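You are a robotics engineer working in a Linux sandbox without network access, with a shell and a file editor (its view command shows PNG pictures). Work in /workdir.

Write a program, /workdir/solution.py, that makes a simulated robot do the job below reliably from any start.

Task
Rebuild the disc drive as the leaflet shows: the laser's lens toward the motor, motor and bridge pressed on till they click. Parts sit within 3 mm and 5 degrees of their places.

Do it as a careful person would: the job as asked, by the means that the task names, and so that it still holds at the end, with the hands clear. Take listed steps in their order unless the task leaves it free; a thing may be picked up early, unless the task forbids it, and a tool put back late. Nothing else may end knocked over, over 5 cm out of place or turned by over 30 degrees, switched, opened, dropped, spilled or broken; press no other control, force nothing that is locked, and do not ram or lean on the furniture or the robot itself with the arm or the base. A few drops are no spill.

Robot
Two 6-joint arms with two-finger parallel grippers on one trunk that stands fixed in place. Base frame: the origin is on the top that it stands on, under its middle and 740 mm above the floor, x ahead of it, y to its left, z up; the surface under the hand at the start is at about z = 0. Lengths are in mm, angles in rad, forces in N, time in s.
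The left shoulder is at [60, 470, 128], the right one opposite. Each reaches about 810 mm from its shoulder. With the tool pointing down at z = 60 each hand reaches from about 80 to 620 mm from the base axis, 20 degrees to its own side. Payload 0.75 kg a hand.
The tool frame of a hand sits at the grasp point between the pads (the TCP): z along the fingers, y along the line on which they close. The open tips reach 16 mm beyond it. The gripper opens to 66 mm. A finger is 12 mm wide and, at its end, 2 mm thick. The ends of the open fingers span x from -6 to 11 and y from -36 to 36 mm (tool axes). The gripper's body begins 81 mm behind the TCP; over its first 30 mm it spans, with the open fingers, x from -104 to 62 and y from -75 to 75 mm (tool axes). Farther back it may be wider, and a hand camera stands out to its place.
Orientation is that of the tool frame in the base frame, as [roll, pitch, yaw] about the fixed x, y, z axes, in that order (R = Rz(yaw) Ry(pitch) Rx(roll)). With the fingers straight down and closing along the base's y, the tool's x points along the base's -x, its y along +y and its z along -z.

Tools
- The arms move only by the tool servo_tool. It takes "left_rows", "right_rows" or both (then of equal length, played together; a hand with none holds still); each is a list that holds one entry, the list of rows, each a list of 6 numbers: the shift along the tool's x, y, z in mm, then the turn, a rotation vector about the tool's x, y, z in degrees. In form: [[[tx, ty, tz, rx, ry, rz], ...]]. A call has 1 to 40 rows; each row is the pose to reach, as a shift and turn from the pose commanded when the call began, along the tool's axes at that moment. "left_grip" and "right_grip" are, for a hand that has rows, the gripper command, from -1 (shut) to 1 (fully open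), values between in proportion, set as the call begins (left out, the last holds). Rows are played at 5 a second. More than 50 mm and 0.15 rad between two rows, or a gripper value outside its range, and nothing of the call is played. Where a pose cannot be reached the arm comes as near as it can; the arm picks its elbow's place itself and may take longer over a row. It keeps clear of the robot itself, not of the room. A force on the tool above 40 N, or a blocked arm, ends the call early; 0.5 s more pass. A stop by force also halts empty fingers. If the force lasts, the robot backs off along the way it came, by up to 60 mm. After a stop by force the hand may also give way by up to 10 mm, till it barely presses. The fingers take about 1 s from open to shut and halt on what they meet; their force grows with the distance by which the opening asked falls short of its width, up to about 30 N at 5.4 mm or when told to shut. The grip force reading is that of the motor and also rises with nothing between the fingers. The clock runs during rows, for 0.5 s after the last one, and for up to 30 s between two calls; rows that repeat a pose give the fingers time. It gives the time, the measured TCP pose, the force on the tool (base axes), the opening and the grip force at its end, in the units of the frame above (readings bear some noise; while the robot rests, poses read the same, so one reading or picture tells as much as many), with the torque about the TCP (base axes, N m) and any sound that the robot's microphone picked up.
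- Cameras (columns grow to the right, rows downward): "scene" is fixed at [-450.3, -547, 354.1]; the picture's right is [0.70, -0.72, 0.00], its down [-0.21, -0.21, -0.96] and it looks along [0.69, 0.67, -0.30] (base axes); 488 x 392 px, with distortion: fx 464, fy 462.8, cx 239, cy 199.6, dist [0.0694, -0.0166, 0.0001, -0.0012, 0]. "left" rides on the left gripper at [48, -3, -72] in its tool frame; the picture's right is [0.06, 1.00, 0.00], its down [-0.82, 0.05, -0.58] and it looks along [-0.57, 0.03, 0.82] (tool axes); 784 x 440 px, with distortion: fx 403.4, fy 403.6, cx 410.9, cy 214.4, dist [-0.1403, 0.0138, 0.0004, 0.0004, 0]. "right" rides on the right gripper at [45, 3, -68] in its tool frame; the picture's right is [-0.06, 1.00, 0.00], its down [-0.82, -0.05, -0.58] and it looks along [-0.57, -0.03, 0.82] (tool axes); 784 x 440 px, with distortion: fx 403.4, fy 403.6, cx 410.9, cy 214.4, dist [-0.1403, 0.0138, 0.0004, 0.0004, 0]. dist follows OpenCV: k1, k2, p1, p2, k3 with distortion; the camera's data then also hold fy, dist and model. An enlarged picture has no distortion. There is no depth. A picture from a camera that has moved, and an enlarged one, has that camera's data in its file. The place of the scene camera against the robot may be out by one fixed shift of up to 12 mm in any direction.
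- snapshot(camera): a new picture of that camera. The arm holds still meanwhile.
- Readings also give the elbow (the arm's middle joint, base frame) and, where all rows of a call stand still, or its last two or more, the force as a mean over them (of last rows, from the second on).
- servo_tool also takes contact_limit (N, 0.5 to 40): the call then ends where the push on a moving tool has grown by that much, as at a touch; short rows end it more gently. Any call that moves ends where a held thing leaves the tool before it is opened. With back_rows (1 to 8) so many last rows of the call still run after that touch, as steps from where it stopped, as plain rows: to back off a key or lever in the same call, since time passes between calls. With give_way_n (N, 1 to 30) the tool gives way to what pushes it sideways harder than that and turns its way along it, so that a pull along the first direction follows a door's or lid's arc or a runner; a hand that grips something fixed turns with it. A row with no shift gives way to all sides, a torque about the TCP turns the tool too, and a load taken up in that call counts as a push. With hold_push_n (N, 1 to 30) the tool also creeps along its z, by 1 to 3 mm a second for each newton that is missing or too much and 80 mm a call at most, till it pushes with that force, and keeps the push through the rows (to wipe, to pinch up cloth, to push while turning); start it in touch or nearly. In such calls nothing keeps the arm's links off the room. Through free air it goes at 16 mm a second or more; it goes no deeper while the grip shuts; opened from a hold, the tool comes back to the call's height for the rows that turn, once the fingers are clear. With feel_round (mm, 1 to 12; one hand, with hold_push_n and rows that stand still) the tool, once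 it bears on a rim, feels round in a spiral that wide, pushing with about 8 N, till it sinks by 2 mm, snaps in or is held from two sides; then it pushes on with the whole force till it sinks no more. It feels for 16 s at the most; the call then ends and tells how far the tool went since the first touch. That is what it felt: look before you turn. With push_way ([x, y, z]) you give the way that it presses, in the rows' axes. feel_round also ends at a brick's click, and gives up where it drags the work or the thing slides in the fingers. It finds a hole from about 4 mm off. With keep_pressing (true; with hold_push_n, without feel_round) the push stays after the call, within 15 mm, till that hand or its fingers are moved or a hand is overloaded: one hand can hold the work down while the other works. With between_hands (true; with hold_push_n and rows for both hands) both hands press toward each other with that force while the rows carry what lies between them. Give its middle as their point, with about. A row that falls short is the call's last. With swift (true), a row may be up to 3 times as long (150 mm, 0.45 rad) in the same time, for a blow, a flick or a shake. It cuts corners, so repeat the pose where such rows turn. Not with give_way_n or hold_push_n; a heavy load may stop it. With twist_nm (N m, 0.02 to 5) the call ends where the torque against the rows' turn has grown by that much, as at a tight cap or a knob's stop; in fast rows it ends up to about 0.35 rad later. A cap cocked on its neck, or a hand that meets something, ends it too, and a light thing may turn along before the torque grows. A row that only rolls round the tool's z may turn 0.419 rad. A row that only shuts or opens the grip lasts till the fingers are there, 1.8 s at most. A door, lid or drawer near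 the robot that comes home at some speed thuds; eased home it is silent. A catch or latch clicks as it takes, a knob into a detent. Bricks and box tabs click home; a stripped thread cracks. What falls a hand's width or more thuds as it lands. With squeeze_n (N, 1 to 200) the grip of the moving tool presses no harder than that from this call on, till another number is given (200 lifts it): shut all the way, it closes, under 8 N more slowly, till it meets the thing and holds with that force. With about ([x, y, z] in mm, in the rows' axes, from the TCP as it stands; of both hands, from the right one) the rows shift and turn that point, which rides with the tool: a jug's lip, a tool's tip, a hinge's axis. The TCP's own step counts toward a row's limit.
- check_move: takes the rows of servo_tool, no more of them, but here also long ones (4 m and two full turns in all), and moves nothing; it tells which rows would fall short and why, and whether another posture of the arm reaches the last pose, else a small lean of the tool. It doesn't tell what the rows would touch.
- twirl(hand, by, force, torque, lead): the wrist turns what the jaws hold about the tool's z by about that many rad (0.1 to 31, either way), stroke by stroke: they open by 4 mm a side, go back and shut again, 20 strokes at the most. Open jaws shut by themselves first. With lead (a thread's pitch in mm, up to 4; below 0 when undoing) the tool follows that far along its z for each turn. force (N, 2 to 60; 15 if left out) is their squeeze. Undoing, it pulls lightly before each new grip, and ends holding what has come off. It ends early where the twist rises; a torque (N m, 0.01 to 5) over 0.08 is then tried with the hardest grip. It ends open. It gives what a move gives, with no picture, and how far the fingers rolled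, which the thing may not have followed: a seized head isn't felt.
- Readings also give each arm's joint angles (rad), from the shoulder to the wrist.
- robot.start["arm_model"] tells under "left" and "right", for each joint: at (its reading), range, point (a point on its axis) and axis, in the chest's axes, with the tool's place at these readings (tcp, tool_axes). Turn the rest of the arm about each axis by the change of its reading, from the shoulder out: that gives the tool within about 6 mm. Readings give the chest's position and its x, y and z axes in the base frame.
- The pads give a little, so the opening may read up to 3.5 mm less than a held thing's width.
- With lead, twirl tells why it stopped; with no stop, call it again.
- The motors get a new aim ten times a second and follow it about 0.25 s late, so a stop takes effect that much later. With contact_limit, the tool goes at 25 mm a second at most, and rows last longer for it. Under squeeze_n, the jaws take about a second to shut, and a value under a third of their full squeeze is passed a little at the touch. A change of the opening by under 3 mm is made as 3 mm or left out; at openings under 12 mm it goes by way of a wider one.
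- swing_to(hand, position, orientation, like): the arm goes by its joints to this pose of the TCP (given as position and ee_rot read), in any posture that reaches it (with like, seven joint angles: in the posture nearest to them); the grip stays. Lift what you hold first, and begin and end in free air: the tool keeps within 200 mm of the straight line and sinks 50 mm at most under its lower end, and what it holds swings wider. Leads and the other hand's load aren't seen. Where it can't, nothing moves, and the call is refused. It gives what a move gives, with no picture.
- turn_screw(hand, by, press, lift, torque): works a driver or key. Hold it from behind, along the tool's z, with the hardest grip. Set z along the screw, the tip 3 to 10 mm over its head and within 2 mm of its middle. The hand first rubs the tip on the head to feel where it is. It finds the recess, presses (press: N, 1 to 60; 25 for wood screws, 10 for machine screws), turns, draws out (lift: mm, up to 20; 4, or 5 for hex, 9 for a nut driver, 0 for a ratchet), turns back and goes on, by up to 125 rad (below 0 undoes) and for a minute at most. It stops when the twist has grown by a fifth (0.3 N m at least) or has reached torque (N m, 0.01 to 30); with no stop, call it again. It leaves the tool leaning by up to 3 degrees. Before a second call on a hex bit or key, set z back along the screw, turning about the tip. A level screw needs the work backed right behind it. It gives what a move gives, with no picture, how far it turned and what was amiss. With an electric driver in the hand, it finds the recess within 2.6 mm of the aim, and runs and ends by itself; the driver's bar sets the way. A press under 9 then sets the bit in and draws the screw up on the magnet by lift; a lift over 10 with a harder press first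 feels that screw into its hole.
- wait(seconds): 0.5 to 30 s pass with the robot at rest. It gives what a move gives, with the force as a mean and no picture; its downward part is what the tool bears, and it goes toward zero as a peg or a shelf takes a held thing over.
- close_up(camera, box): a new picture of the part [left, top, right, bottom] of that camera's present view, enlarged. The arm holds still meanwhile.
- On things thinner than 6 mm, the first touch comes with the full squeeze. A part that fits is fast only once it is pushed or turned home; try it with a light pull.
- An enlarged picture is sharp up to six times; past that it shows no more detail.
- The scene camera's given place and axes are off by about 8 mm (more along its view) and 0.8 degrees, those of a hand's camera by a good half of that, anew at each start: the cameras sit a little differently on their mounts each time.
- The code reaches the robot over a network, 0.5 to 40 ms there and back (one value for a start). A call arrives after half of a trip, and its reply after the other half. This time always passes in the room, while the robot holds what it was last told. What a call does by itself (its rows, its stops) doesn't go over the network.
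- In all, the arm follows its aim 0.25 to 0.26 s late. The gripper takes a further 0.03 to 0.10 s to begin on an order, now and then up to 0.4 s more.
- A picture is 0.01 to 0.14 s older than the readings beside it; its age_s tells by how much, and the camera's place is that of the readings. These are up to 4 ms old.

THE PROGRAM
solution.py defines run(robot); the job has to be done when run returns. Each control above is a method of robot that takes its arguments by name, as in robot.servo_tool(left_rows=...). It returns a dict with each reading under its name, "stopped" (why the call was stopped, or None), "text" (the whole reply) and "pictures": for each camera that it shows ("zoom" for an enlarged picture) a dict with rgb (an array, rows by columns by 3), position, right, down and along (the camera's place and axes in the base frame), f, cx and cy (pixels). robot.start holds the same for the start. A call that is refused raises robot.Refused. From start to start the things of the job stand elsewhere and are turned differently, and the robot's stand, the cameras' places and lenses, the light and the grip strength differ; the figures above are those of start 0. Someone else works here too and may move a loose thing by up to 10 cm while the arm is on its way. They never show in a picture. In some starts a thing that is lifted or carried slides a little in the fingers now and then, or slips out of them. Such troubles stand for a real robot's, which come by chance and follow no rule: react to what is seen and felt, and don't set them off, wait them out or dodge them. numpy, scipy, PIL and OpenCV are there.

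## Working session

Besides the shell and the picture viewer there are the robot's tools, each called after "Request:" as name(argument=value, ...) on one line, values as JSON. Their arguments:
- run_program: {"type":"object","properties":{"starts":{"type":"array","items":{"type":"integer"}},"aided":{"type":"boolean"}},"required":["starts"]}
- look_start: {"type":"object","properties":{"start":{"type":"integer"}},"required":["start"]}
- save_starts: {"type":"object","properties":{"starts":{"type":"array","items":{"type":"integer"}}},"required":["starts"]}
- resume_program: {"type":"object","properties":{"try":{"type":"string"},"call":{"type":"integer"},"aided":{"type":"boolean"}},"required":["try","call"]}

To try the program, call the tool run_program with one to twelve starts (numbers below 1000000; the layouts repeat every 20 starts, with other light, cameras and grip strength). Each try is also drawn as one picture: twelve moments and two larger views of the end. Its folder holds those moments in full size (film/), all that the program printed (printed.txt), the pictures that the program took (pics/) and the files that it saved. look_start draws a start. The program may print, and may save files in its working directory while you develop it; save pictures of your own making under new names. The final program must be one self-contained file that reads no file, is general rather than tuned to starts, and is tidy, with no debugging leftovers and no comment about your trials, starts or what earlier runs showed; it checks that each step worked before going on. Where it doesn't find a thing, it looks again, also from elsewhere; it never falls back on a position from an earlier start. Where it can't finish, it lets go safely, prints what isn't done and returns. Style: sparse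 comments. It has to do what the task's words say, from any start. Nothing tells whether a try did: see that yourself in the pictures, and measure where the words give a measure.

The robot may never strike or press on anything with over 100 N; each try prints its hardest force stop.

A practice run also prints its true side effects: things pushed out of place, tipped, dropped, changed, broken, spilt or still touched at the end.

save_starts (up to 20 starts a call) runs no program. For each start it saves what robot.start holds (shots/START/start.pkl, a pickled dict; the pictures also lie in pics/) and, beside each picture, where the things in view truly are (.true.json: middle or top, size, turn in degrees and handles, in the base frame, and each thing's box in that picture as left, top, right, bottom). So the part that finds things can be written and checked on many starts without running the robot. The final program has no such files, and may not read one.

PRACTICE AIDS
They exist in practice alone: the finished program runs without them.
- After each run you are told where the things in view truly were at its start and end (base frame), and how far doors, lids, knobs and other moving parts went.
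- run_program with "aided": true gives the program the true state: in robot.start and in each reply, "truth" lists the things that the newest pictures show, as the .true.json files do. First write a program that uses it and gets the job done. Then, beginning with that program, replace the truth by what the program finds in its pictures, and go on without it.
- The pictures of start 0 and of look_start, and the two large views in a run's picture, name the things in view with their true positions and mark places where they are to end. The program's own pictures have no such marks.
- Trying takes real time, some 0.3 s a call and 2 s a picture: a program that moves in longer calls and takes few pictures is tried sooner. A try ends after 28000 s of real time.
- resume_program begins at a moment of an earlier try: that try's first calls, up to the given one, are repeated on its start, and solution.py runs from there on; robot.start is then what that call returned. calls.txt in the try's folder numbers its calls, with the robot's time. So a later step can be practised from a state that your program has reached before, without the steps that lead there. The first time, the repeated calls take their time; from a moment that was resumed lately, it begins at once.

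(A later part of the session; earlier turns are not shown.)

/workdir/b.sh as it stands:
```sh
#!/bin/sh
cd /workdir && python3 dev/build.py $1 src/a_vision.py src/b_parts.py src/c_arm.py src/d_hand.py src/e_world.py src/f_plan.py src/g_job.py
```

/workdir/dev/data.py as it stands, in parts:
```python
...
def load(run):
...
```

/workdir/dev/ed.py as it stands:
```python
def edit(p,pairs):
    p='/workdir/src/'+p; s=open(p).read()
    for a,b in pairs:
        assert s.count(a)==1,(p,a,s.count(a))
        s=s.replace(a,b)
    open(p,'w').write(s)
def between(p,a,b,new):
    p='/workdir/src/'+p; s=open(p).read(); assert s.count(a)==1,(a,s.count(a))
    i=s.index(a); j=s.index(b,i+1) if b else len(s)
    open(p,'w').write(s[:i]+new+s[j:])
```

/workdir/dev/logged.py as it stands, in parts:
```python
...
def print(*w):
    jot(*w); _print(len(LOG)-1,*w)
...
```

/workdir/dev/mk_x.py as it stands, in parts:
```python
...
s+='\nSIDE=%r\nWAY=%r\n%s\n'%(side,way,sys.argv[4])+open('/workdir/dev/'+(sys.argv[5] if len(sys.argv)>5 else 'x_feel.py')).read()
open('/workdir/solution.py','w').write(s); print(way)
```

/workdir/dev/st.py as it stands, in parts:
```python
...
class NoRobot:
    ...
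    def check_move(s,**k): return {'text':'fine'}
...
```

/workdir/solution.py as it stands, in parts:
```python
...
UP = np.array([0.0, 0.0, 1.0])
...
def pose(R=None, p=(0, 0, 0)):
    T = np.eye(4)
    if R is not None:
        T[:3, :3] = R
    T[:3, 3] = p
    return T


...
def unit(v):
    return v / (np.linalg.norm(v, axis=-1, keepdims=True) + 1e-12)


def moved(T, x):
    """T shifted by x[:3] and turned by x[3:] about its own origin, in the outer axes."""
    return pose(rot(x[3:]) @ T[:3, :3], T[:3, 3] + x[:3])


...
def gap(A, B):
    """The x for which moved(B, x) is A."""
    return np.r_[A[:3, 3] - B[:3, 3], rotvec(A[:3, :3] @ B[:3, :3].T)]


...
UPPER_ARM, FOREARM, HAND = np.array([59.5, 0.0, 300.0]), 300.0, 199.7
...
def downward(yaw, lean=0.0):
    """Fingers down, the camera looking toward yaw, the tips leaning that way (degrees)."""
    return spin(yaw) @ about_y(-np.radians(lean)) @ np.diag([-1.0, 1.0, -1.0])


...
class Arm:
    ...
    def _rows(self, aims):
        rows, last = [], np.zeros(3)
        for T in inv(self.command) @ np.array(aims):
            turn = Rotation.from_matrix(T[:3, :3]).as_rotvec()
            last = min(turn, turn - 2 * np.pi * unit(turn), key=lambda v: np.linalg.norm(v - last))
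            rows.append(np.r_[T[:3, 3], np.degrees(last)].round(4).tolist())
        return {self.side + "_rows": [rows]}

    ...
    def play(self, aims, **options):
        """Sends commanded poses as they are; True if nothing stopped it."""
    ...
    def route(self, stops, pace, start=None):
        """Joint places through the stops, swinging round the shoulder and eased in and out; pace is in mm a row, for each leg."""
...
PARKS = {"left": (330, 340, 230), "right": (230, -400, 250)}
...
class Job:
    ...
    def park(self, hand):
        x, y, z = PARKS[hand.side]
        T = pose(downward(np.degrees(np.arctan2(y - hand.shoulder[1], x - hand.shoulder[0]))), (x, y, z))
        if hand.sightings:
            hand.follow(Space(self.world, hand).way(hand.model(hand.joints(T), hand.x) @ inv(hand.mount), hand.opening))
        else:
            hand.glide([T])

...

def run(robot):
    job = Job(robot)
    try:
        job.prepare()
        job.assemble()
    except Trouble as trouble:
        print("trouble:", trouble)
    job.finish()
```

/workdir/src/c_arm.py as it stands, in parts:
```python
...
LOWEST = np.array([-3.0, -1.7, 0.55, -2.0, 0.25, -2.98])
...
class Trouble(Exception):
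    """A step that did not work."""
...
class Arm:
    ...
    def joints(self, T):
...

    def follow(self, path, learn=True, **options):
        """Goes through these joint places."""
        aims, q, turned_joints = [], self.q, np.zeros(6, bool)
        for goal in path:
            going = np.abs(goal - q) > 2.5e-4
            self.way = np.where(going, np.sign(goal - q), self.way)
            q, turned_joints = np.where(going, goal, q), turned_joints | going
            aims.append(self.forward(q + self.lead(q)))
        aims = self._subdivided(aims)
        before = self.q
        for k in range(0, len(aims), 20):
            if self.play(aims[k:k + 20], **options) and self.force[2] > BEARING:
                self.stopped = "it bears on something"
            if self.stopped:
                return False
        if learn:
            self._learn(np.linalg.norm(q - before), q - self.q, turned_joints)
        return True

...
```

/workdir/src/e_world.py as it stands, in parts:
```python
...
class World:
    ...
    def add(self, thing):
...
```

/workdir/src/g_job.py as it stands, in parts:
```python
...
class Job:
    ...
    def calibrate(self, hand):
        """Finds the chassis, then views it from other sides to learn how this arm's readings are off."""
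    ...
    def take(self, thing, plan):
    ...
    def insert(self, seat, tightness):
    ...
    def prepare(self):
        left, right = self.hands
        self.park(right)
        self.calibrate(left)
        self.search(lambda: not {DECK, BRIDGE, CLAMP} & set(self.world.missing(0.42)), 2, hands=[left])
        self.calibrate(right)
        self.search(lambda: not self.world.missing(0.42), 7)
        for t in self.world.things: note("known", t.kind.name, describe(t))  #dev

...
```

View /workdir/view/a.png

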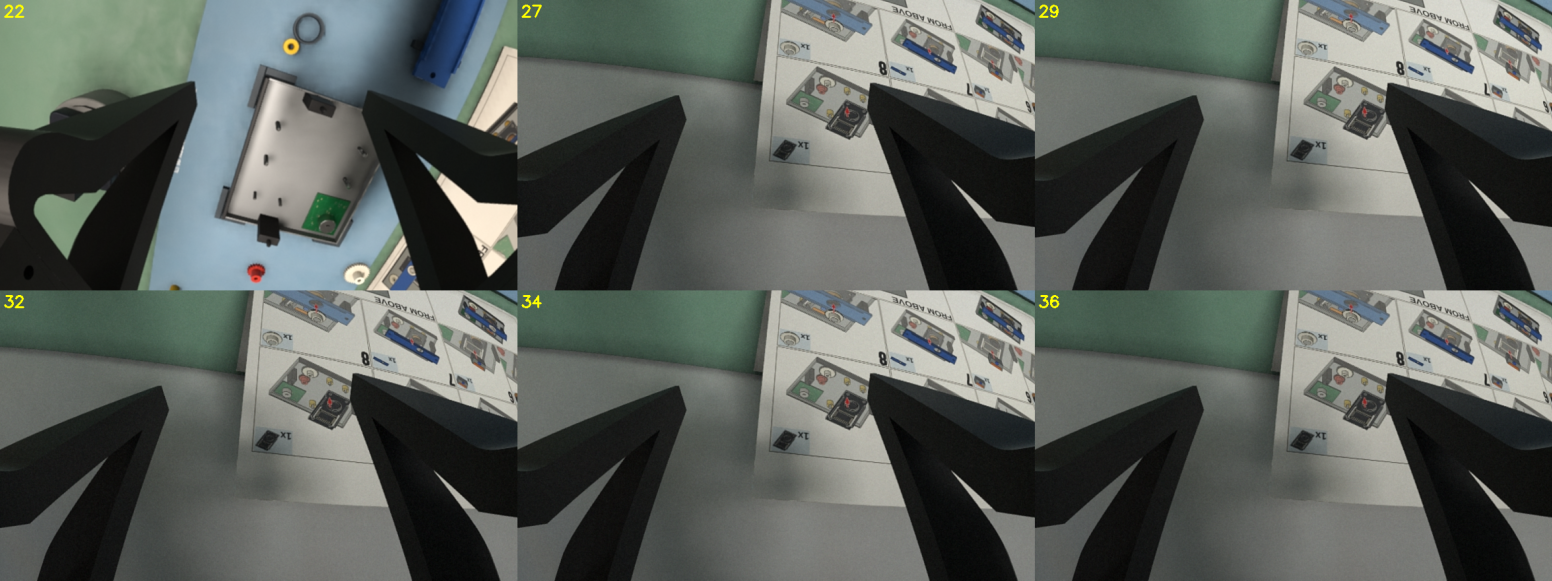

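```bash
cd /workdir; cp solution.py dev/old/final_023.py; python3 - <<'E'
s=open('/workdir/dev/old/final_023.py').read()
s=s[:s.index('def run(robot):')]+'''def run(robot):
    class Spy:
        Refused = robot.Refused
        start = robot.start
        def __getattr__(self, name):
            def call(**k):
                r = getattr(robot, name)(**k)
                if name != "snapshot":
                    print(name, {a: np.round(b[0][:2] + b[0][-1:], 1).tolist() if a.endswith("rows") else b for a, b in k.items()})
                    print("  ->", r.get("stopped"), "|", " ".join(l for l in r["text"].split("\\n") if not l.startswith(("left_", "chest")))[:900])
                return r
            return call
    print({k: v for k, v in robot.start.items() if k.startswith("right")})
    job = Job(Spy())
    left, right = job.hands
    print(right.q, [q.round(2).tolist() for q in right.route([pose(downward(22), PARKS["right"])], 35.0)])
    job.park(right)
    job.park(right)
'''
open('/workdir/solution.py','w').write(s)
E
```

```text
(no output)
```

Request:
run_program(starts=[2014], aided=true)

```text
start 2014: the program ran to its end; ended at 6 s after 2 calls; force stops 0; side effects: none; picture: runs/024_start2014/film.png
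truly, at the start (base frame, mm): rubber damper middle [164.0, 147.0, 14.0], turned 178.0 degrees; rubber damper middle [188.0, -283.0, 14.0], turned -26.0 degrees; rubber damper middle [114.0, -217.0, 14.0], turned 10.0 degrees; rubber damper middle [99.0, -260.0, 14.0], turned -36.0 degrees; laser deck middle [175.0, 258.0, 22.0], turned -90.0 degrees; laser block middle [374.0, -268.0, 16.0], turned 140.0 degrees; large gear middle [357.0, -107.0, 17.0], turned 122.0 degrees; small gear middle [217.0, -140.0, 17.0], turned 140.0 degrees; disc clamp middle [81.0, 237.0, 19.0], turned 105.0 degrees; spindle motor middle [229.0, -265.0, 18.0], turned -127.0 degrees; clamp bridge middle [310.0, 248.0, 22.0], turned -90.0 degrees; drive chassis middle [225.0, 28.0, 34.0], turned -90.0 degrees; drive board middle [225.0, 28.0, 8.0], turned -90.0 degrees; drive leaflet middle [492.0, 28.0, 133.0], turned -90.0 degrees
truly, at the end (base frame, mm): rubber damper middle [164.0, 147.0, 14.0], turned 178.0 degrees; rubber damper middle [188.0, -283.0, 14.0], turned -26.0 degrees; rubber damper middle [114.0, -217.0, 14.0], turned 10.0 degrees; rubber damper middle [99.0, -260.0, 14.0], turned -36.0 degrees; laser deck middle [175.0, 258.0, 22.0], turned -90.0 degrees; laser block middle [374.0, -268.0, 16.0], turned 140.0 degrees; large gear middle [357.0, -107.0, 17.0], turned 122.0 degrees; small gear middle [217.0, -140.0, 17.0], turned 140.0 degrees; disc clamp middle [81.0, 237.0, 19.0], turned 105.0 degrees; spindle motor middle [229.0, -265.0, 18.0], turned -127.0 degrees; clamp bridge middle [310.0, 248.0, 22.0], turned -90.0 degrees; drive leaflet middle [492.0, 28.0, 133.0], turned -90.0 degrees; drive chassis middle [225.0, 28.0, 34.0], turned -90.0 degrees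; yellow cloth middle [299.0, -464.0, 26.0], its own corners [[300.0, -482.0, 1.0], [291.0, -358.0, 1.0], [277.0, -543.0, 15.0], [320.0, -577.0, 1.0]], 20% lying open; drive board middle [225.0, 28.0, 8.0], turned -90.0 degrees
.8], 'right_ee_rot': [-3.13, -0.007, -3.138], 'right_ft_force': [0.4, 0.1, -0.3], 'right_ft_torque': [0.01, -0.03, 0.02], 'right_opening': 66.0, 'right_grasp_force': 0.1, 'right_joint angles': [1.124, 0.887, 0.0, 0.175, 0.002, 2.094, 1.121], 'right_elbow': [177.1, -226.2, 271.0]}
[1.12348664e+00 8.67526011e-01 2.14547624e-01 1.42403267e-03
 2.07300301e+00 1.12053047e+00] [[1.11, 0.72, 0.49, 0.0, 1.94, 1.09], [1.07, 0.6, 0.71, 0.0, 1.84, 1.04], [1.02, 0.47, 0.92, 0.0, 1.76, 0.97], [0.97, 0.37, 1.07, 0.0, 1.71, 0.89], [0.93, 0.28, 1.21, 0.0, 1.67, 0.82], [0.88, 0.19, 1.32, 0.0, 1.64, 0.75], [0.83, 0.11, 1.42, 0.0, 1.62, 0.67], [0.78, 0.03, 1.52, 0.0, 1.6, 0.6], [0.73, -0.04, 1.6, 0.0, 1.59, 0.52], [0.68, -0.12, 1.68, 0.0, 1.59, 0.45], [0.63, -0.2, 1.75, 0.0, 1.59, 0.38], [0.59, -0.27, 1.82, 0.0, 1.6, 0.3], [0.54, -0.35, 1.88, 0.0, 1.62, 0.23], [0.49, -0.42, 1.93, 0.0, 1.64, 0.15], [0.44, -0.5, 1.98, 0.0, 1.66, 0.08], [0.41, -0.55, 2.01, 0.0, 1.68, 0.03], [0.39, -0.57, 2.02, 0.0, 1.7, 0.01], [0.39, -0.58, 2.02, 0.0, 1.7, 0.01], [0.39, -0.58, 2.02, 0.0, 1.7, 0.01]]
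servo_tool {'right_rows': [[-4.5, -13.6, -13.3, -1.3, -0.7, -0.5], [-12.4, -35.8, -13.8, -1.3, -0.7, -1.5], [61.2, -407.9, -29.2, 0.0, -0.8, -22.1]]}
  -> stopped in row 19 (right hand): the arm was blocked; the commanded pose is now the measured one | time_s: 5.0 right_position: [459.9, -174.4, 299.0] right_ee_rot: [3.096, 0.091, -2.866] right_ft_force: [-3.0, -3.3, -3.4] right_ft_torque: [-0.12, 0.14, 0.01] right_opening: 66.0 right_grasp_force: 0.1 right_joint angles: [0.634, 0.803, 0.0, 0.019, 0.012, 2.218, 0.363] right_elbow: [266.9, -318.2, 293.9] right joints allow a turn about the tool's z of: [0.0, 0.0] stops so far: 1 stopped in row 19 (right hand): the arm was blocked; the commanded pose is now the measured one
servo_tool {'right_rows': [[9.3, -8.0, -16.0, -0.5, -1.8, -0.1], [22.2, -19.0, -14.3, -0.3, -1.6, -0.4], [287.1, -156.1, 12.9, 2.3, 4.6, -6.4]]}
  -> None | time_s: 5.7 right_position: [459.9, -174.3, 298.9] right_ee_rot: [3.096, 0.091, -2.866] right_ft_force: [-3.9, -2.2, -3.4] right_ft_torque: [-0.13, 0.16, 0.0] right_opening: 66.0 right_grasp_force: 0.0 right_joint angles: [0.634, 0.803, 0.0, 0.021, 0.012, 2.218, 0.363] right_elbow: [266.9, -318.2, 293.9] right hand out of reach, approached as far as the arm can: row 1 (row 1: joint 3, 5 at its end (1 is at the shoulder); short by 20.0 mm and 0.035 rad) right joints allow a turn about the tool's z of: [0.0, 0.0] stops so far: 1
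```

```bash
cd /workdir; python3 - <<'E'
import glob,pickle,numpy as np
np.set_printoptions(precision=2,suppress=True,linewidth=200)
R=[]
for f in glob.glob('shots/*/start.pkl'):
    s=pickle.load(open(f,'rb')); R.append((int(f.split('/')[1]),s))
for f in glob.glob('runs/0[12]*/log.pkl'):
    try: R.append((int(f.split('/')[1].split('start')[1]),pickle.load(open(f,'rb'))[0][2]))
    except Exception as e: pass
seen=set()
for n,s in sorted(R,key=lambda r:(r[0]%20,r[0])):
    if n in seen or 'right_position' not in s: continue
    seen.add(n)
    if s['right_joint angles'][3]<0.5 or s['left_joint angles'][3]<0.8 or n<20: print(n%20,n,np.array(s['right_position']),np.array(s['right_joint angles']),'|',np.array(s['left_position']),s['left_joint angles'][3])
print(len(seen)); print(R[0][1]['arm_model']['right'])
E
```

```text
0 0 [350.1 -49.3 218.4] [0.97 0.64 0.   0.65 0.   1.87 0.96] | [274.4 224.4 334.4] 1.257
0 120 [351.4 -37.2 217.9] [0.98 0.73 0.   0.47 0.   1.95 0.97] | [278.4 219.2 323.4] 1.286
1 1 [ 317.  -154.4  219.3] [0.89 0.17 0.   1.38 0.   1.61 0.88] | [340.8  87.2 218.5] 0.983
2 2 [273.6 -91.8 262.1] [1.06 0.29 0.   1.06 0.   1.8  1.05] | [372.8 186.6 219.5] 1.304
3 3 [ 319.5 -149.4  240.2] [0.89 0.2  0.   1.28 0.   1.68 0.89] | [336.6 104.9 240. ] 1.009
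4 4 [ 368.4 -195.   219.8] [0.73 0.19 0.   1.35 0.   1.61 0.72] | [325.9 133.4 219.4] 1.267
5 5 [340.7 -91.6 218.7] [0.93 0.42 0.   1.01 0.   1.72 0.93] | [340.7 291.9 220.4] 1.688
5 1005 [352.  -34.4 220.8] [0.98 0.75 0.   0.43 0.   1.97 0.98] | [361.8 207.8 219.8] 1.414
6 6 [278.5 -77.5 252.7] [1.06 0.35 0.   1.01 0.   1.8  1.06] | [419.7 293.8 219.1] 1.41
7 7 [340.4 -90.3 218.6] [0.93 0.43 0.   1.   0.   1.73 0.93] | [307.8 173.1 288.9] 1.201
8 8 [ 335.5 -108.4  218.9] [0.92 0.35 0.   1.12 0.   1.69 0.92] | [363.7 204.8 219.6] 1.396
9 9 [ 335.2 -110.6  246.5] [0.92 0.36 0.   1.02 0.   1.78 0.91] | [366.9 198.5 219.6] 1.365
10 10 [ 327.1 -130.9  263.1] [0.9  0.29 0.   1.07 0.   1.8  0.9 ] | [323.1 141.  272.5] 1.089
11 11 [ 336.5 -104.5  218.8] [0.92 0.37 0.   1.1  0.   1.7  0.92] | [403.8 269.3 219.8] 1.421
12 12 [ 318.5 -151.1  255.4] [0.89 0.2  0.   1.23 0.   1.73 0.88] | [322.7 142.3 219.5] 1.312
13 13 [ 316. -156.  220.] [0.89 0.16 0.   1.39 0.   1.6  0.88] | [335.4 107.2 218.5] 1.114
14 14 [ 395.6 -470.7  203.5] [-0.   -0.07  0.    1.73 -0.    1.49 -0.  ] | [287.5 350.6 313. ] 1.593
15 15 [ 319.4 -149.9  219.2] [0.89 0.19 0.   1.35 0.   1.61 0.89] | [275.   86.6 276.6] 0.948
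16 16 [ 364.2 -203.1  220.3] [0.72 0.16 0.   1.39 0.   1.6  0.71] | [331.1 119.7 219. ] 1.189
17 17 [ 308.  -170.7  244.1] [0.88 0.11 0.   1.38 0.   1.67 0.87] | [341.   88.4 218.7] 0.99
17 157 [ 310.5 -167.2  256.5] [0.88 0.13 0.   1.31 0.   1.72 0.87] | [344.   76.  242.8] 0.761
18 18 [ 312.9 -163.1  265.7] [ 0.88  0.15  0.    1.25 -0.    1.75  0.88] | [341.7  85.8 218.4] 0.97
19 19 [342.7 -84.  218.9] [0.94 0.45 0.   0.96 0.   1.74 0.94] | [394.8 260.1 219.6] 1.435
100
{'at': [0.88959, 0.1953, 0.0, 1.2788, 0.00087, 1.68145, 0.88401], 'range': [[-3.05433, 3.05433], [-1.81514, 1.22173], [0.0, 0.0], [0.03491, 3.10669], [-3.05433, 3.05433], [-1.8326, 2.19911], [-3.05433, 3.05433]], 'point': [[60.0, -470.0, -48.0], [60.0, -470.0, 0.0], [60.0, -470.0, 0.0], [133.4, -379.4, 282.8], [258.8, -224.8, 302.1], [321.5, -147.5, 311.8], [320.5, -148.5, 207.0]], 'axis': [[0.0, 0.0, 1.0], [-0.7768, 0.6297, 0.0], [0.0, 0.0, 0.0], [-0.7768, 0.6297, 0.0], [0.6268, 0.7732, 0.0967], [-0.7769, 0.6297, 0.001], [-0.0094, -0.0101, -0.9999]], 'slides': [False, False, False, False, False, False, False], 'tcp': [319.7, -149.5, 112.1], 'tool_axes': [[-1.0, -0.0048, 0.0087], [-0.0049, 0.9999, -0.0101], [-0.0086, -0.0101, -0.9999]]}
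```

```bash
cd /workdir/dev; python3 - <<'E'
from ed import *
edit('c_arm.py',[
("""    def follow(self, path, learn=True, **options):
""","""    def bend(self):
        \"\"\"Near full stretch the elbow may fold the wrong way, so such an arm is first drawn in by its joints.\"\"\"
        if self.q[2] > LOWEST[2]:
            return
        R, p = self.read[:3, :3], self.read[:3, 3]
        T = pose(R, p + 70 * unit((self.shoulder - p) * [1, 1, 0]) + 15 * UP)
        try:
            self.take(self.robot.swing_to(hand=self.side, position=T[:3, 3].tolist(), like=np.insert(self.joints(T), 2, 0).tolist(),
                                          orientation=Rotation.from_matrix(R).as_euler("xyz").tolist()))
        except self.robot.Refused as refusal:
            raise Trouble("a move was refused: %s" % refusal)
        self.command = self.read if self.stopped else T

    def follow(self, path, learn=True, **options):
"""),
])
edit('g_job.py',[
("""        self.park(right)
        self.calibrate(left)
""","""        right.bend()
        self.park(right)
        left.bend()
        self.calibrate(left)
"""),
])
E
cd /workdir; ./b.sh final; python3 - <<'E'
s=open('/workdir/solution.py').read()
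s=s[:s.index('def run(robot):')]+'''def run(robot):
    class Spy:
        Refused = robot.Refused
        start = robot.start
        def __getattr__(self, name):
            def call(**k):
                r = getattr(robot, name)(**k)
                if name != "snapshot":
                    print(name, "->", r.get("stopped"), "|", " ".join(l for l in r["text"].split("\\n") if not l.startswith(("left_", "chest", "right_ft", "right_op", "right_gr")))[:420])
                return r
            return call
    job = Job(Spy())
    left, right = job.hands
    print(robot.start["right_position"], robot.start["right_joint angles"])
    right.bend()
    print("command", right.command[:3, 3].round(1), "off", (gap(right.read, right.command) * [1, 1, 1, 57, 57, 57]).round(1))
    job.park(right)
    print("command", right.command[:3, 3].round(1), "read", right.read[:3, 3].round(1), "off", (gap(right.read, right.command) * [1, 1, 1, 57, 57, 57]).round(1))
'''
open('/workdir/solution.py','w').write(s)
E
```

```text
2101 lines
```

Request:
run_program(starts=[2014,1005,0], aided=true)

```text
start 2014: the program ran to its end; ended at 7 s after 2 calls; force stops 0; side effects: none; picture: runs/025_start2014/film.png
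truly, at the start (base frame, mm): rubber damper middle [164.0, 147.0, 14.0], turned 178.0 degrees; rubber damper middle [188.0, -283.0, 14.0], turned -26.0 degrees; rubber damper middle [114.0, -217.0, 14.0], turned 10.0 degrees; rubber damper middle [99.0, -260.0, 14.0], turned -36.0 degrees; laser deck middle [175.0, 258.0, 22.0], turned -90.0 degrees; laser block middle [374.0, -268.0, 16.0], turned 140.0 degrees; large gear middle [357.0, -107.0, 17.0], turned 122.0 degrees; small gear middle [217.0, -140.0, 17.0], turned 140.0 degrees; disc clamp middle [81.0, 237.0, 19.0], turned 105.0 degrees; spindle motor middle [229.0, -265.0, 18.0], turned -127.0 degrees; clamp bridge middle [310.0, 248.0, 22.0], turned -90.0 degrees; drive chassis middle [225.0, 28.0, 34.0], turned -90.0 degrees; drive board middle [225.0, 28.0, 8.0], turned -90.0 degrees; drive leaflet middle [492.0, 28.0, 133.0], turned -90.0 degrees
truly, at the end (base frame, mm): rubber damper middle [164.0, 147.0, 14.0], turned 178.0 degrees; rubber damper middle [188.0, -283.0, 14.0], turned -26.0 degrees; rubber damper middle [114.0, -217.0, 14.0], turned 10.0 degrees; rubber damper middle [99.0, -260.0, 14.0], turned -36.0 degrees; laser deck middle [175.0, 258.0, 22.0], turned -90.0 degrees; laser block middle [374.0, -268.0, 16.0], turned 140.0 degrees; large gear middle [357.0, -107.0, 17.0], turned 122.0 degrees; small gear middle [217.0, -140.0, 17.0], turned 140.0 degrees; disc clamp middle [81.0, 237.0, 19.0], turned 105.0 degrees; spindle motor middle [229.0, -265.0, 18.0], turned -127.0 degrees; clamp bridge middle [310.0, 248.0, 22.0], turned -90.0 degrees; drive leaflet middle [492.0, 28.0, 133.0], turned -90.0 degrees; yellow cloth middle [299.0, -464.0, 26.0], its own corners [[300.0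, -482.0, 1.0], [291.0, -358.0, 1.0], [277.0, -543.0, 15.0], [320.0, -577.0, 1.0]], 20% lying open; drive chassis middle [225.0, 28.0, 34.0], turned -90.0 degrees; drive board middle [225.0, 28.0, 8.0], turned -90.0 degrees
[288.8, 7.5, 217.8] [1.124, 0.887, 0.0, 0.175, 0.002, 2.094, 1.121]
swing_to -> None | time_s: 1.9 right_position: [283.9, -1.9, 233.1] right_ee_rot: [-3.133, -0.007, -3.136] right_joint angles: [1.124, 0.927, 0.0, 0.033, 0.005, 2.194, 1.121] right_elbow: [178.9, -221.2, 260.9]
command [258.6 -55.6 232.8] off [25.3 53.7  0.3  0.2  0.   0.1]
servo_tool -> stopped in row 18 (right hand): the arm was blocked; the commanded pose is now the measured one | time_s: 6.5 right_position: [461.1, -176.1, 299.9] right_ee_rot: [3.1, 0.093, -2.859] right_joint angles: [0.628, 0.787, 0.0, 0.051, 0.01, 2.204, 0.349] right_elbow: [266.1, -320.1, 298.0] right joints allow a turn about the tool's z of: [0.0, 0.0] stops so far: 1 stopped in row 18 (right hand): the arm was blocked; the commanded pose is now the measured one
command [ 461.1 -176.1  299.9] read [ 461.1 -176.1  299.9] off [0. 0. 0. 0. 0. 0.]

start 1005: the program ran to its end; ended at 5 s after 2 calls; force stops 0; side effects: none; picture: runs/025_start1005/film.png
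truly, at the start (base frame, mm): rubber damper middle [206.0, -180.0, 14.0], turned -67.0 degrees; rubber damper middle [355.0, -267.0, 14.0], turned 23.0 degrees; rubber damper middle [96.0, -231.0, 14.0], turned 92.0 degrees; rubber damper middle [38.0, -242.0, 6.0], turned -176.0 degrees; laser deck middle [175.0, 258.0, 22.0], turned -90.0 degrees; laser block middle [315.0, -291.0, 16.0], turned -52.0 degrees; large gear middle [352.0, 36.0, 17.0], turned -152.0 degrees; small gear middle [136.0, -107.0, 17.0], turned 137.0 degrees; disc clamp middle [98.0, 159.0, 19.0], turned -45.0 degrees; spindle motor middle [88.0, -132.0, 18.0], turned -177.0 degrees; clamp bridge middle [310.0, 248.0, 22.0], turned -90.0 degrees; drive leaflet middle [493.0, 106.0, 133.0], turned -90.0 degrees; drive chassis middle [225.0, 28.0, 34.0], turned -90.0 degrees; drive board middle [225.0, 28.0, 8.0], turned -90.0 degrees
truly, at the end (base frame, mm): rubber damper middle [206.0, -180.0, 14.0], turned -67.0 degrees; rubber damper middle [355.0, -267.0, 14.0], turned 23.0 degrees; rubber damper middle [96.0, -231.0, 14.0], turned 92.0 degrees; rubber damper middle [38.0, -242.0, 6.0], turned -176.0 degrees; laser deck middle [175.0, 258.0, 22.0], turned -90.0 degrees; laser block middle [315.0, -291.0, 16.0], turned -52.0 degrees; large gear middle [352.0, 36.0, 17.0], turned -152.0 degrees; small gear middle [136.0, -107.0, 17.0], turned 137.0 degrees; disc clamp middle [98.0, 159.0, 19.0], turned -45.0 degrees; spindle motor middle [88.0, -132.0, 18.0], turned -177.0 degrees; clamp bridge middle [310.0, 248.0, 22.0], turned -90.0 degrees; drive leaflet middle [493.0, 106.0, 133.0], turned -90.0 degrees; yellow cloth middle [299.0, -464.0, 26.0], its own corners [[300.0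, -482.0, 1.0], [291.0, -358.0, 1.0], [277.0, -543.0, 15.0], [320.0, -577.0, 1.0]], 20% lying open; drive chassis middle [225.0, 28.0, 34.0], turned -90.0 degrees; drive board middle [225.0, 28.0, 8.0], turned -90.0 degrees; red power plug middle [240.0, -650.0, 7.0], turned -90.0 degrees
[352.0, -34.4, 220.8] [0.979, 0.754, 0.0, 0.426, 0.0, 1.97, 0.976]
swing_to -> None | time_s: 1.7 right_position: [314.5, -90.9, 221.6] right_ee_rot: [-3.11, -0.019, -3.14] right_joint angles: [0.979, 0.379, 0.0, 1.07, 0.0, 1.731, 0.977] right_elbow: [153.1, -331.8, 385.0]
command [313.  -92.5 235.8] off [  1.5   1.6 -14.2  -1.5   0.9  -0.1]
servo_tool -> None | time_s: 4.8 right_position: [229.9, -399.4, 251.2] right_ee_rot: [-3.141, 0.007, -2.752] right_joint angles: [0.393, -0.581, 0.0, 2.019, 0.0, 1.696, 0.003] right_elbow: [-46.0, -514.1, 412.1] right joints allow a turn about the tool's z of: [2.967, -2.967]
command [ 228.6 -400.8  253. ] read [ 229.9 -399.4  251.2] off [ 1.3  1.4 -1.8 -0.2  0.3 -0. ]

start 0: the program ran to its end; ended at 4 s after 1 calls; force stops 0; side effects: none; picture: runs/025_start0/film.png
truly, at the start (base frame, mm): rubber damper middle [259.0, -247.0, 14.0], turned 83.0 degrees; rubber damper middle [389.0, -226.0, 7.0], turned -83.0 degrees; rubber damper middle [132.0, -186.0, 14.0], turned 75.0 degrees; rubber damper middle [32.0, -327.0, 6.0], turned -173.0 degrees; laser deck middle [175.0, 258.0, 22.0], turned -90.0 degrees; laser block middle [164.0, -288.0, 16.0], turned 39.0 degrees; large gear middle [324.0, -106.0, 17.0], turned -45.0 degrees; small gear middle [335.0, -244.0, 17.0], turned 28.0 degrees; disc clamp middle [182.0, 341.0, 19.0], turned 160.0 degrees; spindle motor middle [217.0, -131.0, 18.0], turned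 -120.0 degrees; clamp bridge middle [310.0, 248.0, 22.0], turned -90.0 degrees; drive leaflet middle [492.0, 28.0, 133.0], turned -90.0 degrees; drive chassis middle [225.0, 28.0, 34.0], turned -90.0 degrees; drive board middle [225.0, 28.0, 8.0], turned -90.0 degrees
truly, at the end (base frame, mm): rubber damper middle [259.0, -247.0, 14.0], turned 83.0 degrees; rubber damper middle [389.0, -226.0, 7.0], turned -83.0 degrees; rubber damper middle [132.0, -186.0, 14.0], turned 75.0 degrees; rubber damper middle [32.0, -327.0, 6.0], turned -173.0 degrees; laser deck middle [175.0, 258.0, 22.0], turned -90.0 degrees; laser block middle [164.0, -288.0, 16.0], turned 39.0 degrees; large gear middle [324.0, -106.0, 17.0], turned -45.0 degrees; small gear middle [335.0, -244.0, 17.0], turned 28.0 degrees; disc clamp middle [182.0, 341.0, 19.0], turned 160.0 degrees; spindle motor middle [217.0, -131.0, 18.0], turned -120.0 degrees; clamp bridge middle [310.0, 248.0, 22.0], turned -90.0 degrees; yellow cloth middle [299.0, -463.0, 26.0], its own corners [[300.0, -481.0, 1.0], [291.0, -358.0, 1.0], [277.0, -543.0, 15.0], [320.0, -577.0, 1.0]], 20% lying open; red power plug middle [240.0, -650.0, 7.0], turned -90.0 degrees; drive chassis middle [225.0, 28.0, 34.0], turned -90.0 degrees; drive leaflet middle [492.0, 28.0, 133.0], turned -90.0 degrees; drive board middle [225.0, 28.0, 8.0], turned -90.0 degrees
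[350.1, -49.3, 218.4] [0.967, 0.635, 0.0, 0.651, 0.002, 1.873, 0.963]
command [349.8 -49.7 224.6] off [ 0.3  0.4 -6.2 -0.7  0.5  0. ]
servo_tool -> None | time_s: 3.7 right_position: [228.9, -401.3, 252.3] right_ee_rot: [3.136, 0.014, -2.754] right_joint angles: [0.38, -0.59, 0.0, 2.023, 0.005, 1.696, -0.007] right_elbow: [-49.0, -514.3, 409.8] right joints allow a turn about the tool's z of: [2.967, -2.967]
command [ 228.8 -401.2  253. ] read [ 228.9 -401.3  252.3] off [ 0.1 -0.1 -0.7  0.4  0.1 -0.1]
```

```bash
cd /workdir; ./b.sh final; cp solution.py /tmp/base.py; cat > /tmp/mk.py <<'E'
import sys
s=open('/tmp/base.py').read()
s=s[:s.index('def run(robot):')]+'''def run(robot):
    class Spy:
        Refused = robot.Refused
        start = robot.start
        def __getattr__(self, name):
            def call(**k):
                try: r = getattr(robot, name)(**k)
                except robot.Refused as e:
                    print(name, "REFUSED", e); raise
                if name != "snapshot":
                    print(name, "->", r.get("stopped"), "|", " ".join(l for l in r["text"].split("\\n") if not l.startswith(("left_", "chest", "right_ft", "right_op", "right_gr", "right_el", "right_ee", "right joints")))[:420])
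                return r
            return call
    job = Job(Spy())
    left, right = job.hands
    def swing(T, like=True):
        k = dict(like=np.insert(right.joints(T), 2, 0).tolist()) if like else {}
        print("swing to", T[:3, 3].round(), np.round(k.get("like", []), 2))
        try: right.take(right.robot.swing_to(hand="right", position=T[:3, 3].tolist(), orientation=Rotation.from_matrix(T[:3, :3]).as_euler("xyz").tolist(), **k))
        except robot.Refused: return
        right.command = T
'''+''.join('    '+l+'\n' for l in open(sys.argv[1]).read().split('\n'))
open('/workdir/solution.py','w').write(s)
E
cat > /tmp/e1.py <<'E'
T0 = right.read
def out(d):
    w = T0[:3, 3] - HAND * T0[:3, 2] - right.shoulder
    return moved(T0, np.r_[d * unit(w), 0, 0, 0])
P = pose(downward(22), PARKS["right"])
print(robot.check_move(**right._rows([P]))["text"][-500:])
print("outward"); right.play([out(d) for d in (1, 2, 3, 3, 3)])
right.command = out(3) if not right.stopped else right.read
print("inward"); right.play([out(d) for d in (0, -0.3, -0.6, -1, -1, -1)])
print("far swing"); swing(P)
print("again"); swing(P)
E
python3 /tmp/mk.py /tmp/e1.py
```

```text
2101 lines
```

Request:
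run_program(starts=[2014], aided=true)

```text
start 2014: the program ran to its end; ended at 7 s after 5 calls; force stops 0; side effects: none; picture: runs/026_start2014/film.png
truly, at the start (base frame, mm): rubber damper middle [164.0, 147.0, 14.0], turned 178.0 degrees; rubber damper middle [188.0, -283.0, 14.0], turned -26.0 degrees; rubber damper middle [114.0, -217.0, 14.0], turned 10.0 degrees; rubber damper middle [99.0, -260.0, 14.0], turned -36.0 degrees; laser deck middle [175.0, 258.0, 22.0], turned -90.0 degrees; laser block middle [374.0, -268.0, 16.0], turned 140.0 degrees; large gear middle [357.0, -107.0, 17.0], turned 122.0 degrees; small gear middle [217.0, -140.0, 17.0], turned 140.0 degrees; disc clamp middle [81.0, 237.0, 19.0], turned 105.0 degrees; spindle motor middle [229.0, -265.0, 18.0], turned -127.0 degrees; clamp bridge middle [310.0, 248.0, 22.0], turned -90.0 degrees; drive chassis middle [225.0, 28.0, 34.0], turned -90.0 degrees; drive board middle [225.0, 28.0, 8.0], turned -90.0 degrees; drive leaflet middle [492.0, 28.0, 133.0], turned -90.0 degrees
truly, at the end (base frame, mm): rubber damper middle [164.0, 147.0, 14.0], turned 178.0 degrees; rubber damper middle [188.0, -283.0, 14.0], turned -26.0 degrees; rubber damper middle [114.0, -217.0, 14.0], turned 10.0 degrees; rubber damper middle [99.0, -260.0, 14.0], turned -36.0 degrees; laser deck middle [175.0, 258.0, 22.0], turned -90.0 degrees; laser block middle [374.0, -268.0, 16.0], turned 140.0 degrees; large gear middle [357.0, -107.0, 17.0], turned 122.0 degrees; small gear middle [217.0, -140.0, 17.0], turned 140.0 degrees; disc clamp middle [81.0, 237.0, 19.0], turned 105.0 degrees; spindle motor middle [229.0, -265.0, 18.0], turned -127.0 degrees; clamp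 bridge middle [310.0, 248.0, 22.0], turned -90.0 degrees; yellow cloth middle [299.0, -464.0, 26.0], its own corners [[300.0, -482.0, 1.0], [291.0, -358.0, 1.0], [277.0, -543.0, 15.0], [320.0, -577.0, 1.0]], 20% lying open; red power plug middle [240.0, -650.0, 7.0], turned -90.0 degrees; drive leaflet middle [492.0, 28.0, 133.0], turned -90.0 degrees
every row is in reach
outward
servo_tool -> None | time_s: 1.8 right_position: [289.3, 8.0, 209.1] right_mean force: [0.07, 0.16, -1.47] right_joint angles: [1.124, 0.895, 0.0, 0.192, 0.002, 2.089, 1.121]
inward
servo_tool -> None | time_s: 3.5 right_position: [288.1, 6.4, 214.5] right_mean force: [-0.03, 0.32, 1.54] right_joint angles: [1.124, 0.888, 0.0, 0.183, 0.002, 2.098, 1.121]
far swing
swing to [ 230. -400.  250.] [ 0.39 -0.58  0.    2.02  0.    1.7   0.01]
swing_to -> None | time_s: 6.3 right_position: [230.0, -399.5, 248.0] right_joint angles: [0.393, -0.567, 0.0, 2.023, 0.0, 1.702, 0.016]
again
swing to [ 230. -400.  250.] [ 0.39 -0.58  0.    2.02  0.    1.7   0.01]
swing_to -> None | time_s: 7.1 right_position: [229.9, -399.5, 247.8] right_joint angles: [0.393, -0.567, 0.0, 2.023, 0.0, 1.702, 0.016]
```

```bash
cd /workdir; cat > /tmp/e2.py <<'E'
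P = pose(downward(22), PARKS["right"])
print("far swing"); swing(P)
E
python3 /tmp/mk.py /tmp/e2.py
```

```text
(no output)
```

Request:
run_program(starts=[2014], aided=true)

```text
start 2014: the program ran to its end; ended at 3 s after 1 calls; force stops 0; side effects: none; picture: runs/027_start2014/film.png
truly, at the start (base frame, mm): rubber damper middle [164.0, 147.0, 14.0], turned 178.0 degrees; rubber damper middle [188.0, -283.0, 14.0], turned -26.0 degrees; rubber damper middle [114.0, -217.0, 14.0], turned 10.0 degrees; rubber damper middle [99.0, -260.0, 14.0], turned -36.0 degrees; laser deck middle [175.0, 258.0, 22.0], turned -90.0 degrees; laser block middle [374.0, -268.0, 16.0], turned 140.0 degrees; large gear middle [357.0, -107.0, 17.0], turned 122.0 degrees; small gear middle [217.0, -140.0, 17.0], turned 140.0 degrees; disc clamp middle [81.0, 237.0, 19.0], turned 105.0 degrees; spindle motor middle [229.0, -265.0, 18.0], turned -127.0 degrees; clamp bridge middle [310.0, 248.0, 22.0], turned -90.0 degrees; drive chassis middle [225.0, 28.0, 34.0], turned -90.0 degrees; drive board middle [225.0, 28.0, 8.0], turned -90.0 degrees; drive leaflet middle [492.0, 28.0, 133.0], turned -90.0 degrees
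truly, at the end (base frame, mm): rubber damper middle [164.0, 147.0, 14.0], turned 178.0 degrees; rubber damper middle [188.0, -283.0, 14.0], turned -26.0 degrees; rubber damper middle [114.0, -217.0, 14.0], turned 10.0 degrees; rubber damper middle [99.0, -260.0, 14.0], turned -36.0 degrees; laser deck middle [175.0, 258.0, 22.0], turned -90.0 degrees; laser block middle [374.0, -268.0, 16.0], turned 140.0 degrees; large gear middle [357.0, -107.0, 17.0], turned 122.0 degrees; small gear middle [217.0, -140.0, 17.0], turned 140.0 degrees; disc clamp middle [81.0, 237.0, 19.0], turned 105.0 degrees; spindle motor middle [229.0, -265.0, 18.0], turned -127.0 degrees; clamp bridge middle [310.0, 248.0, 22.0], turned -90.0 degrees; yellow cloth middle [299.0, -464.0, 26.0], its own corners [[300.0, -482.0, 1.0], [291.0, -358.0, 1.0], [277.0, -543.0, 15.0], [320.0, -577.0, 1.0]], 20% lying open; red power plug middle [240.0, -650.0, 7.0], turned -90.0 degrees; drive leaflet middle [492.0, 28.0, 133.0], turned -90.0 degrees
far swing
swing to [ 230. -400.  250.] [ 0.39 -0.58  0.    2.02  0.    1.7   0.01]
swing_to -> None | time_s: 3.1 right_position: [230.4, -400.0, 248.6] right_joint angles: [0.389, -0.565, 0.0, 2.019, 0.0, 1.705, 0.007]
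```

```bash
cd /workdir; cat > /tmp/e3.py <<'E'
P = pose(downward(22), PARKS["right"])
job.park(right)
print("far swing"); swing(P)
print("again"); swing(P)
E
python3 /tmp/mk.py /tmp/e3.py
```

```text
(no output)
```

Request:
run_program(starts=[2014], aided=true)

```text
start 2014: the program ran to its end; ended at 9 s after 3 calls; force stops 0; side effects: none; picture: runs/028_start2014/film.png
truly, at the start (base frame, mm): rubber damper middle [164.0, 147.0, 14.0], turned 178.0 degrees; rubber damper middle [188.0, -283.0, 14.0], turned -26.0 degrees; rubber damper middle [114.0, -217.0, 14.0], turned 10.0 degrees; rubber damper middle [99.0, -260.0, 14.0], turned -36.0 degrees; laser deck middle [175.0, 258.0, 22.0], turned -90.0 degrees; laser block middle [374.0, -268.0, 16.0], turned 140.0 degrees; large gear middle [357.0, -107.0, 17.0], turned 122.0 degrees; small gear middle [217.0, -140.0, 17.0], turned 140.0 degrees; disc clamp middle [81.0, 237.0, 19.0], turned 105.0 degrees; spindle motor middle [229.0, -265.0, 18.0], turned -127.0 degrees; clamp bridge middle [310.0, 248.0, 22.0], turned -90.0 degrees; drive chassis middle [225.0, 28.0, 34.0], turned -90.0 degrees; drive board middle [225.0, 28.0, 8.0], turned -90.0 degrees; drive leaflet middle [492.0, 28.0, 133.0], turned -90.0 degrees
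truly, at the end (base frame, mm): rubber damper middle [164.0, 147.0, 14.0], turned 178.0 degrees; rubber damper middle [188.0, -283.0, 14.0], turned -26.0 degrees; rubber damper middle [114.0, -217.0, 14.0], turned 10.0 degrees; rubber damper middle [99.0, -260.0, 14.0], turned -36.0 degrees; laser deck middle [175.0, 258.0, 22.0], turned -90.0 degrees; laser block middle [374.0, -268.0, 16.0], turned 140.0 degrees; large gear middle [357.0, -107.0, 17.0], turned 122.0 degrees; small gear middle [217.0, -140.0, 17.0], turned 140.0 degrees; disc clamp middle [81.0, 237.0, 19.0], turned 105.0 degrees; spindle motor middle [229.0, -265.0, 18.0], turned -127.0 degrees; clamp bridge middle [310.0, 248.0, 22.0], turned -90.0 degrees; yellow cloth middle [299.0, -464.0, 26.0], its own corners [[300.0, -482.0, 1.0], [291.0, -358.0, 1.0], [277.0, -543.0, 15.0], [320.0, -577.0, 1.0]], 20% lying open; red power plug middle [240.0, -650.0, 7.0], turned -90.0 degrees; drive leaflet middle [492.0, 28.0, 133.0], turned -90.0 degrees
servo_tool -> stopped in row 19 (right hand): the arm was blocked; the commanded pose is now the measured one | time_s: 5.0 right_position: [460.6, -175.7, 299.5] right_joint angles: [0.63, 0.801, 0.0, 0.019, 0.012, 2.218, 0.358] stops so far: 1 stopped in row 19 (right hand): the arm was blocked; the commanded pose is now the measured one
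far swing
swing to [ 230. -400.  250.] [ 0.39 -0.58  0.    2.02  0.    1.7   0.01]
swing_to -> None | time_s: 7.9 right_position: [230.1, -400.0, 247.9] right_joint angles: [0.391, -0.569, 0.0, 2.023, 0.0, 1.7, 0.003] stops so far: 1
again
swing to [ 230. -400.  250.] [ 0.39 -0.58  0.    2.02  0.    1.7   0.01]
swing_to -> None | time_s: 8.7 right_position: [229.9, -400.0, 247.8] right_joint angles: [0.389, -0.569, 0.0, 2.025, 0.0, 1.7, 0.003] stops so far: 1
```

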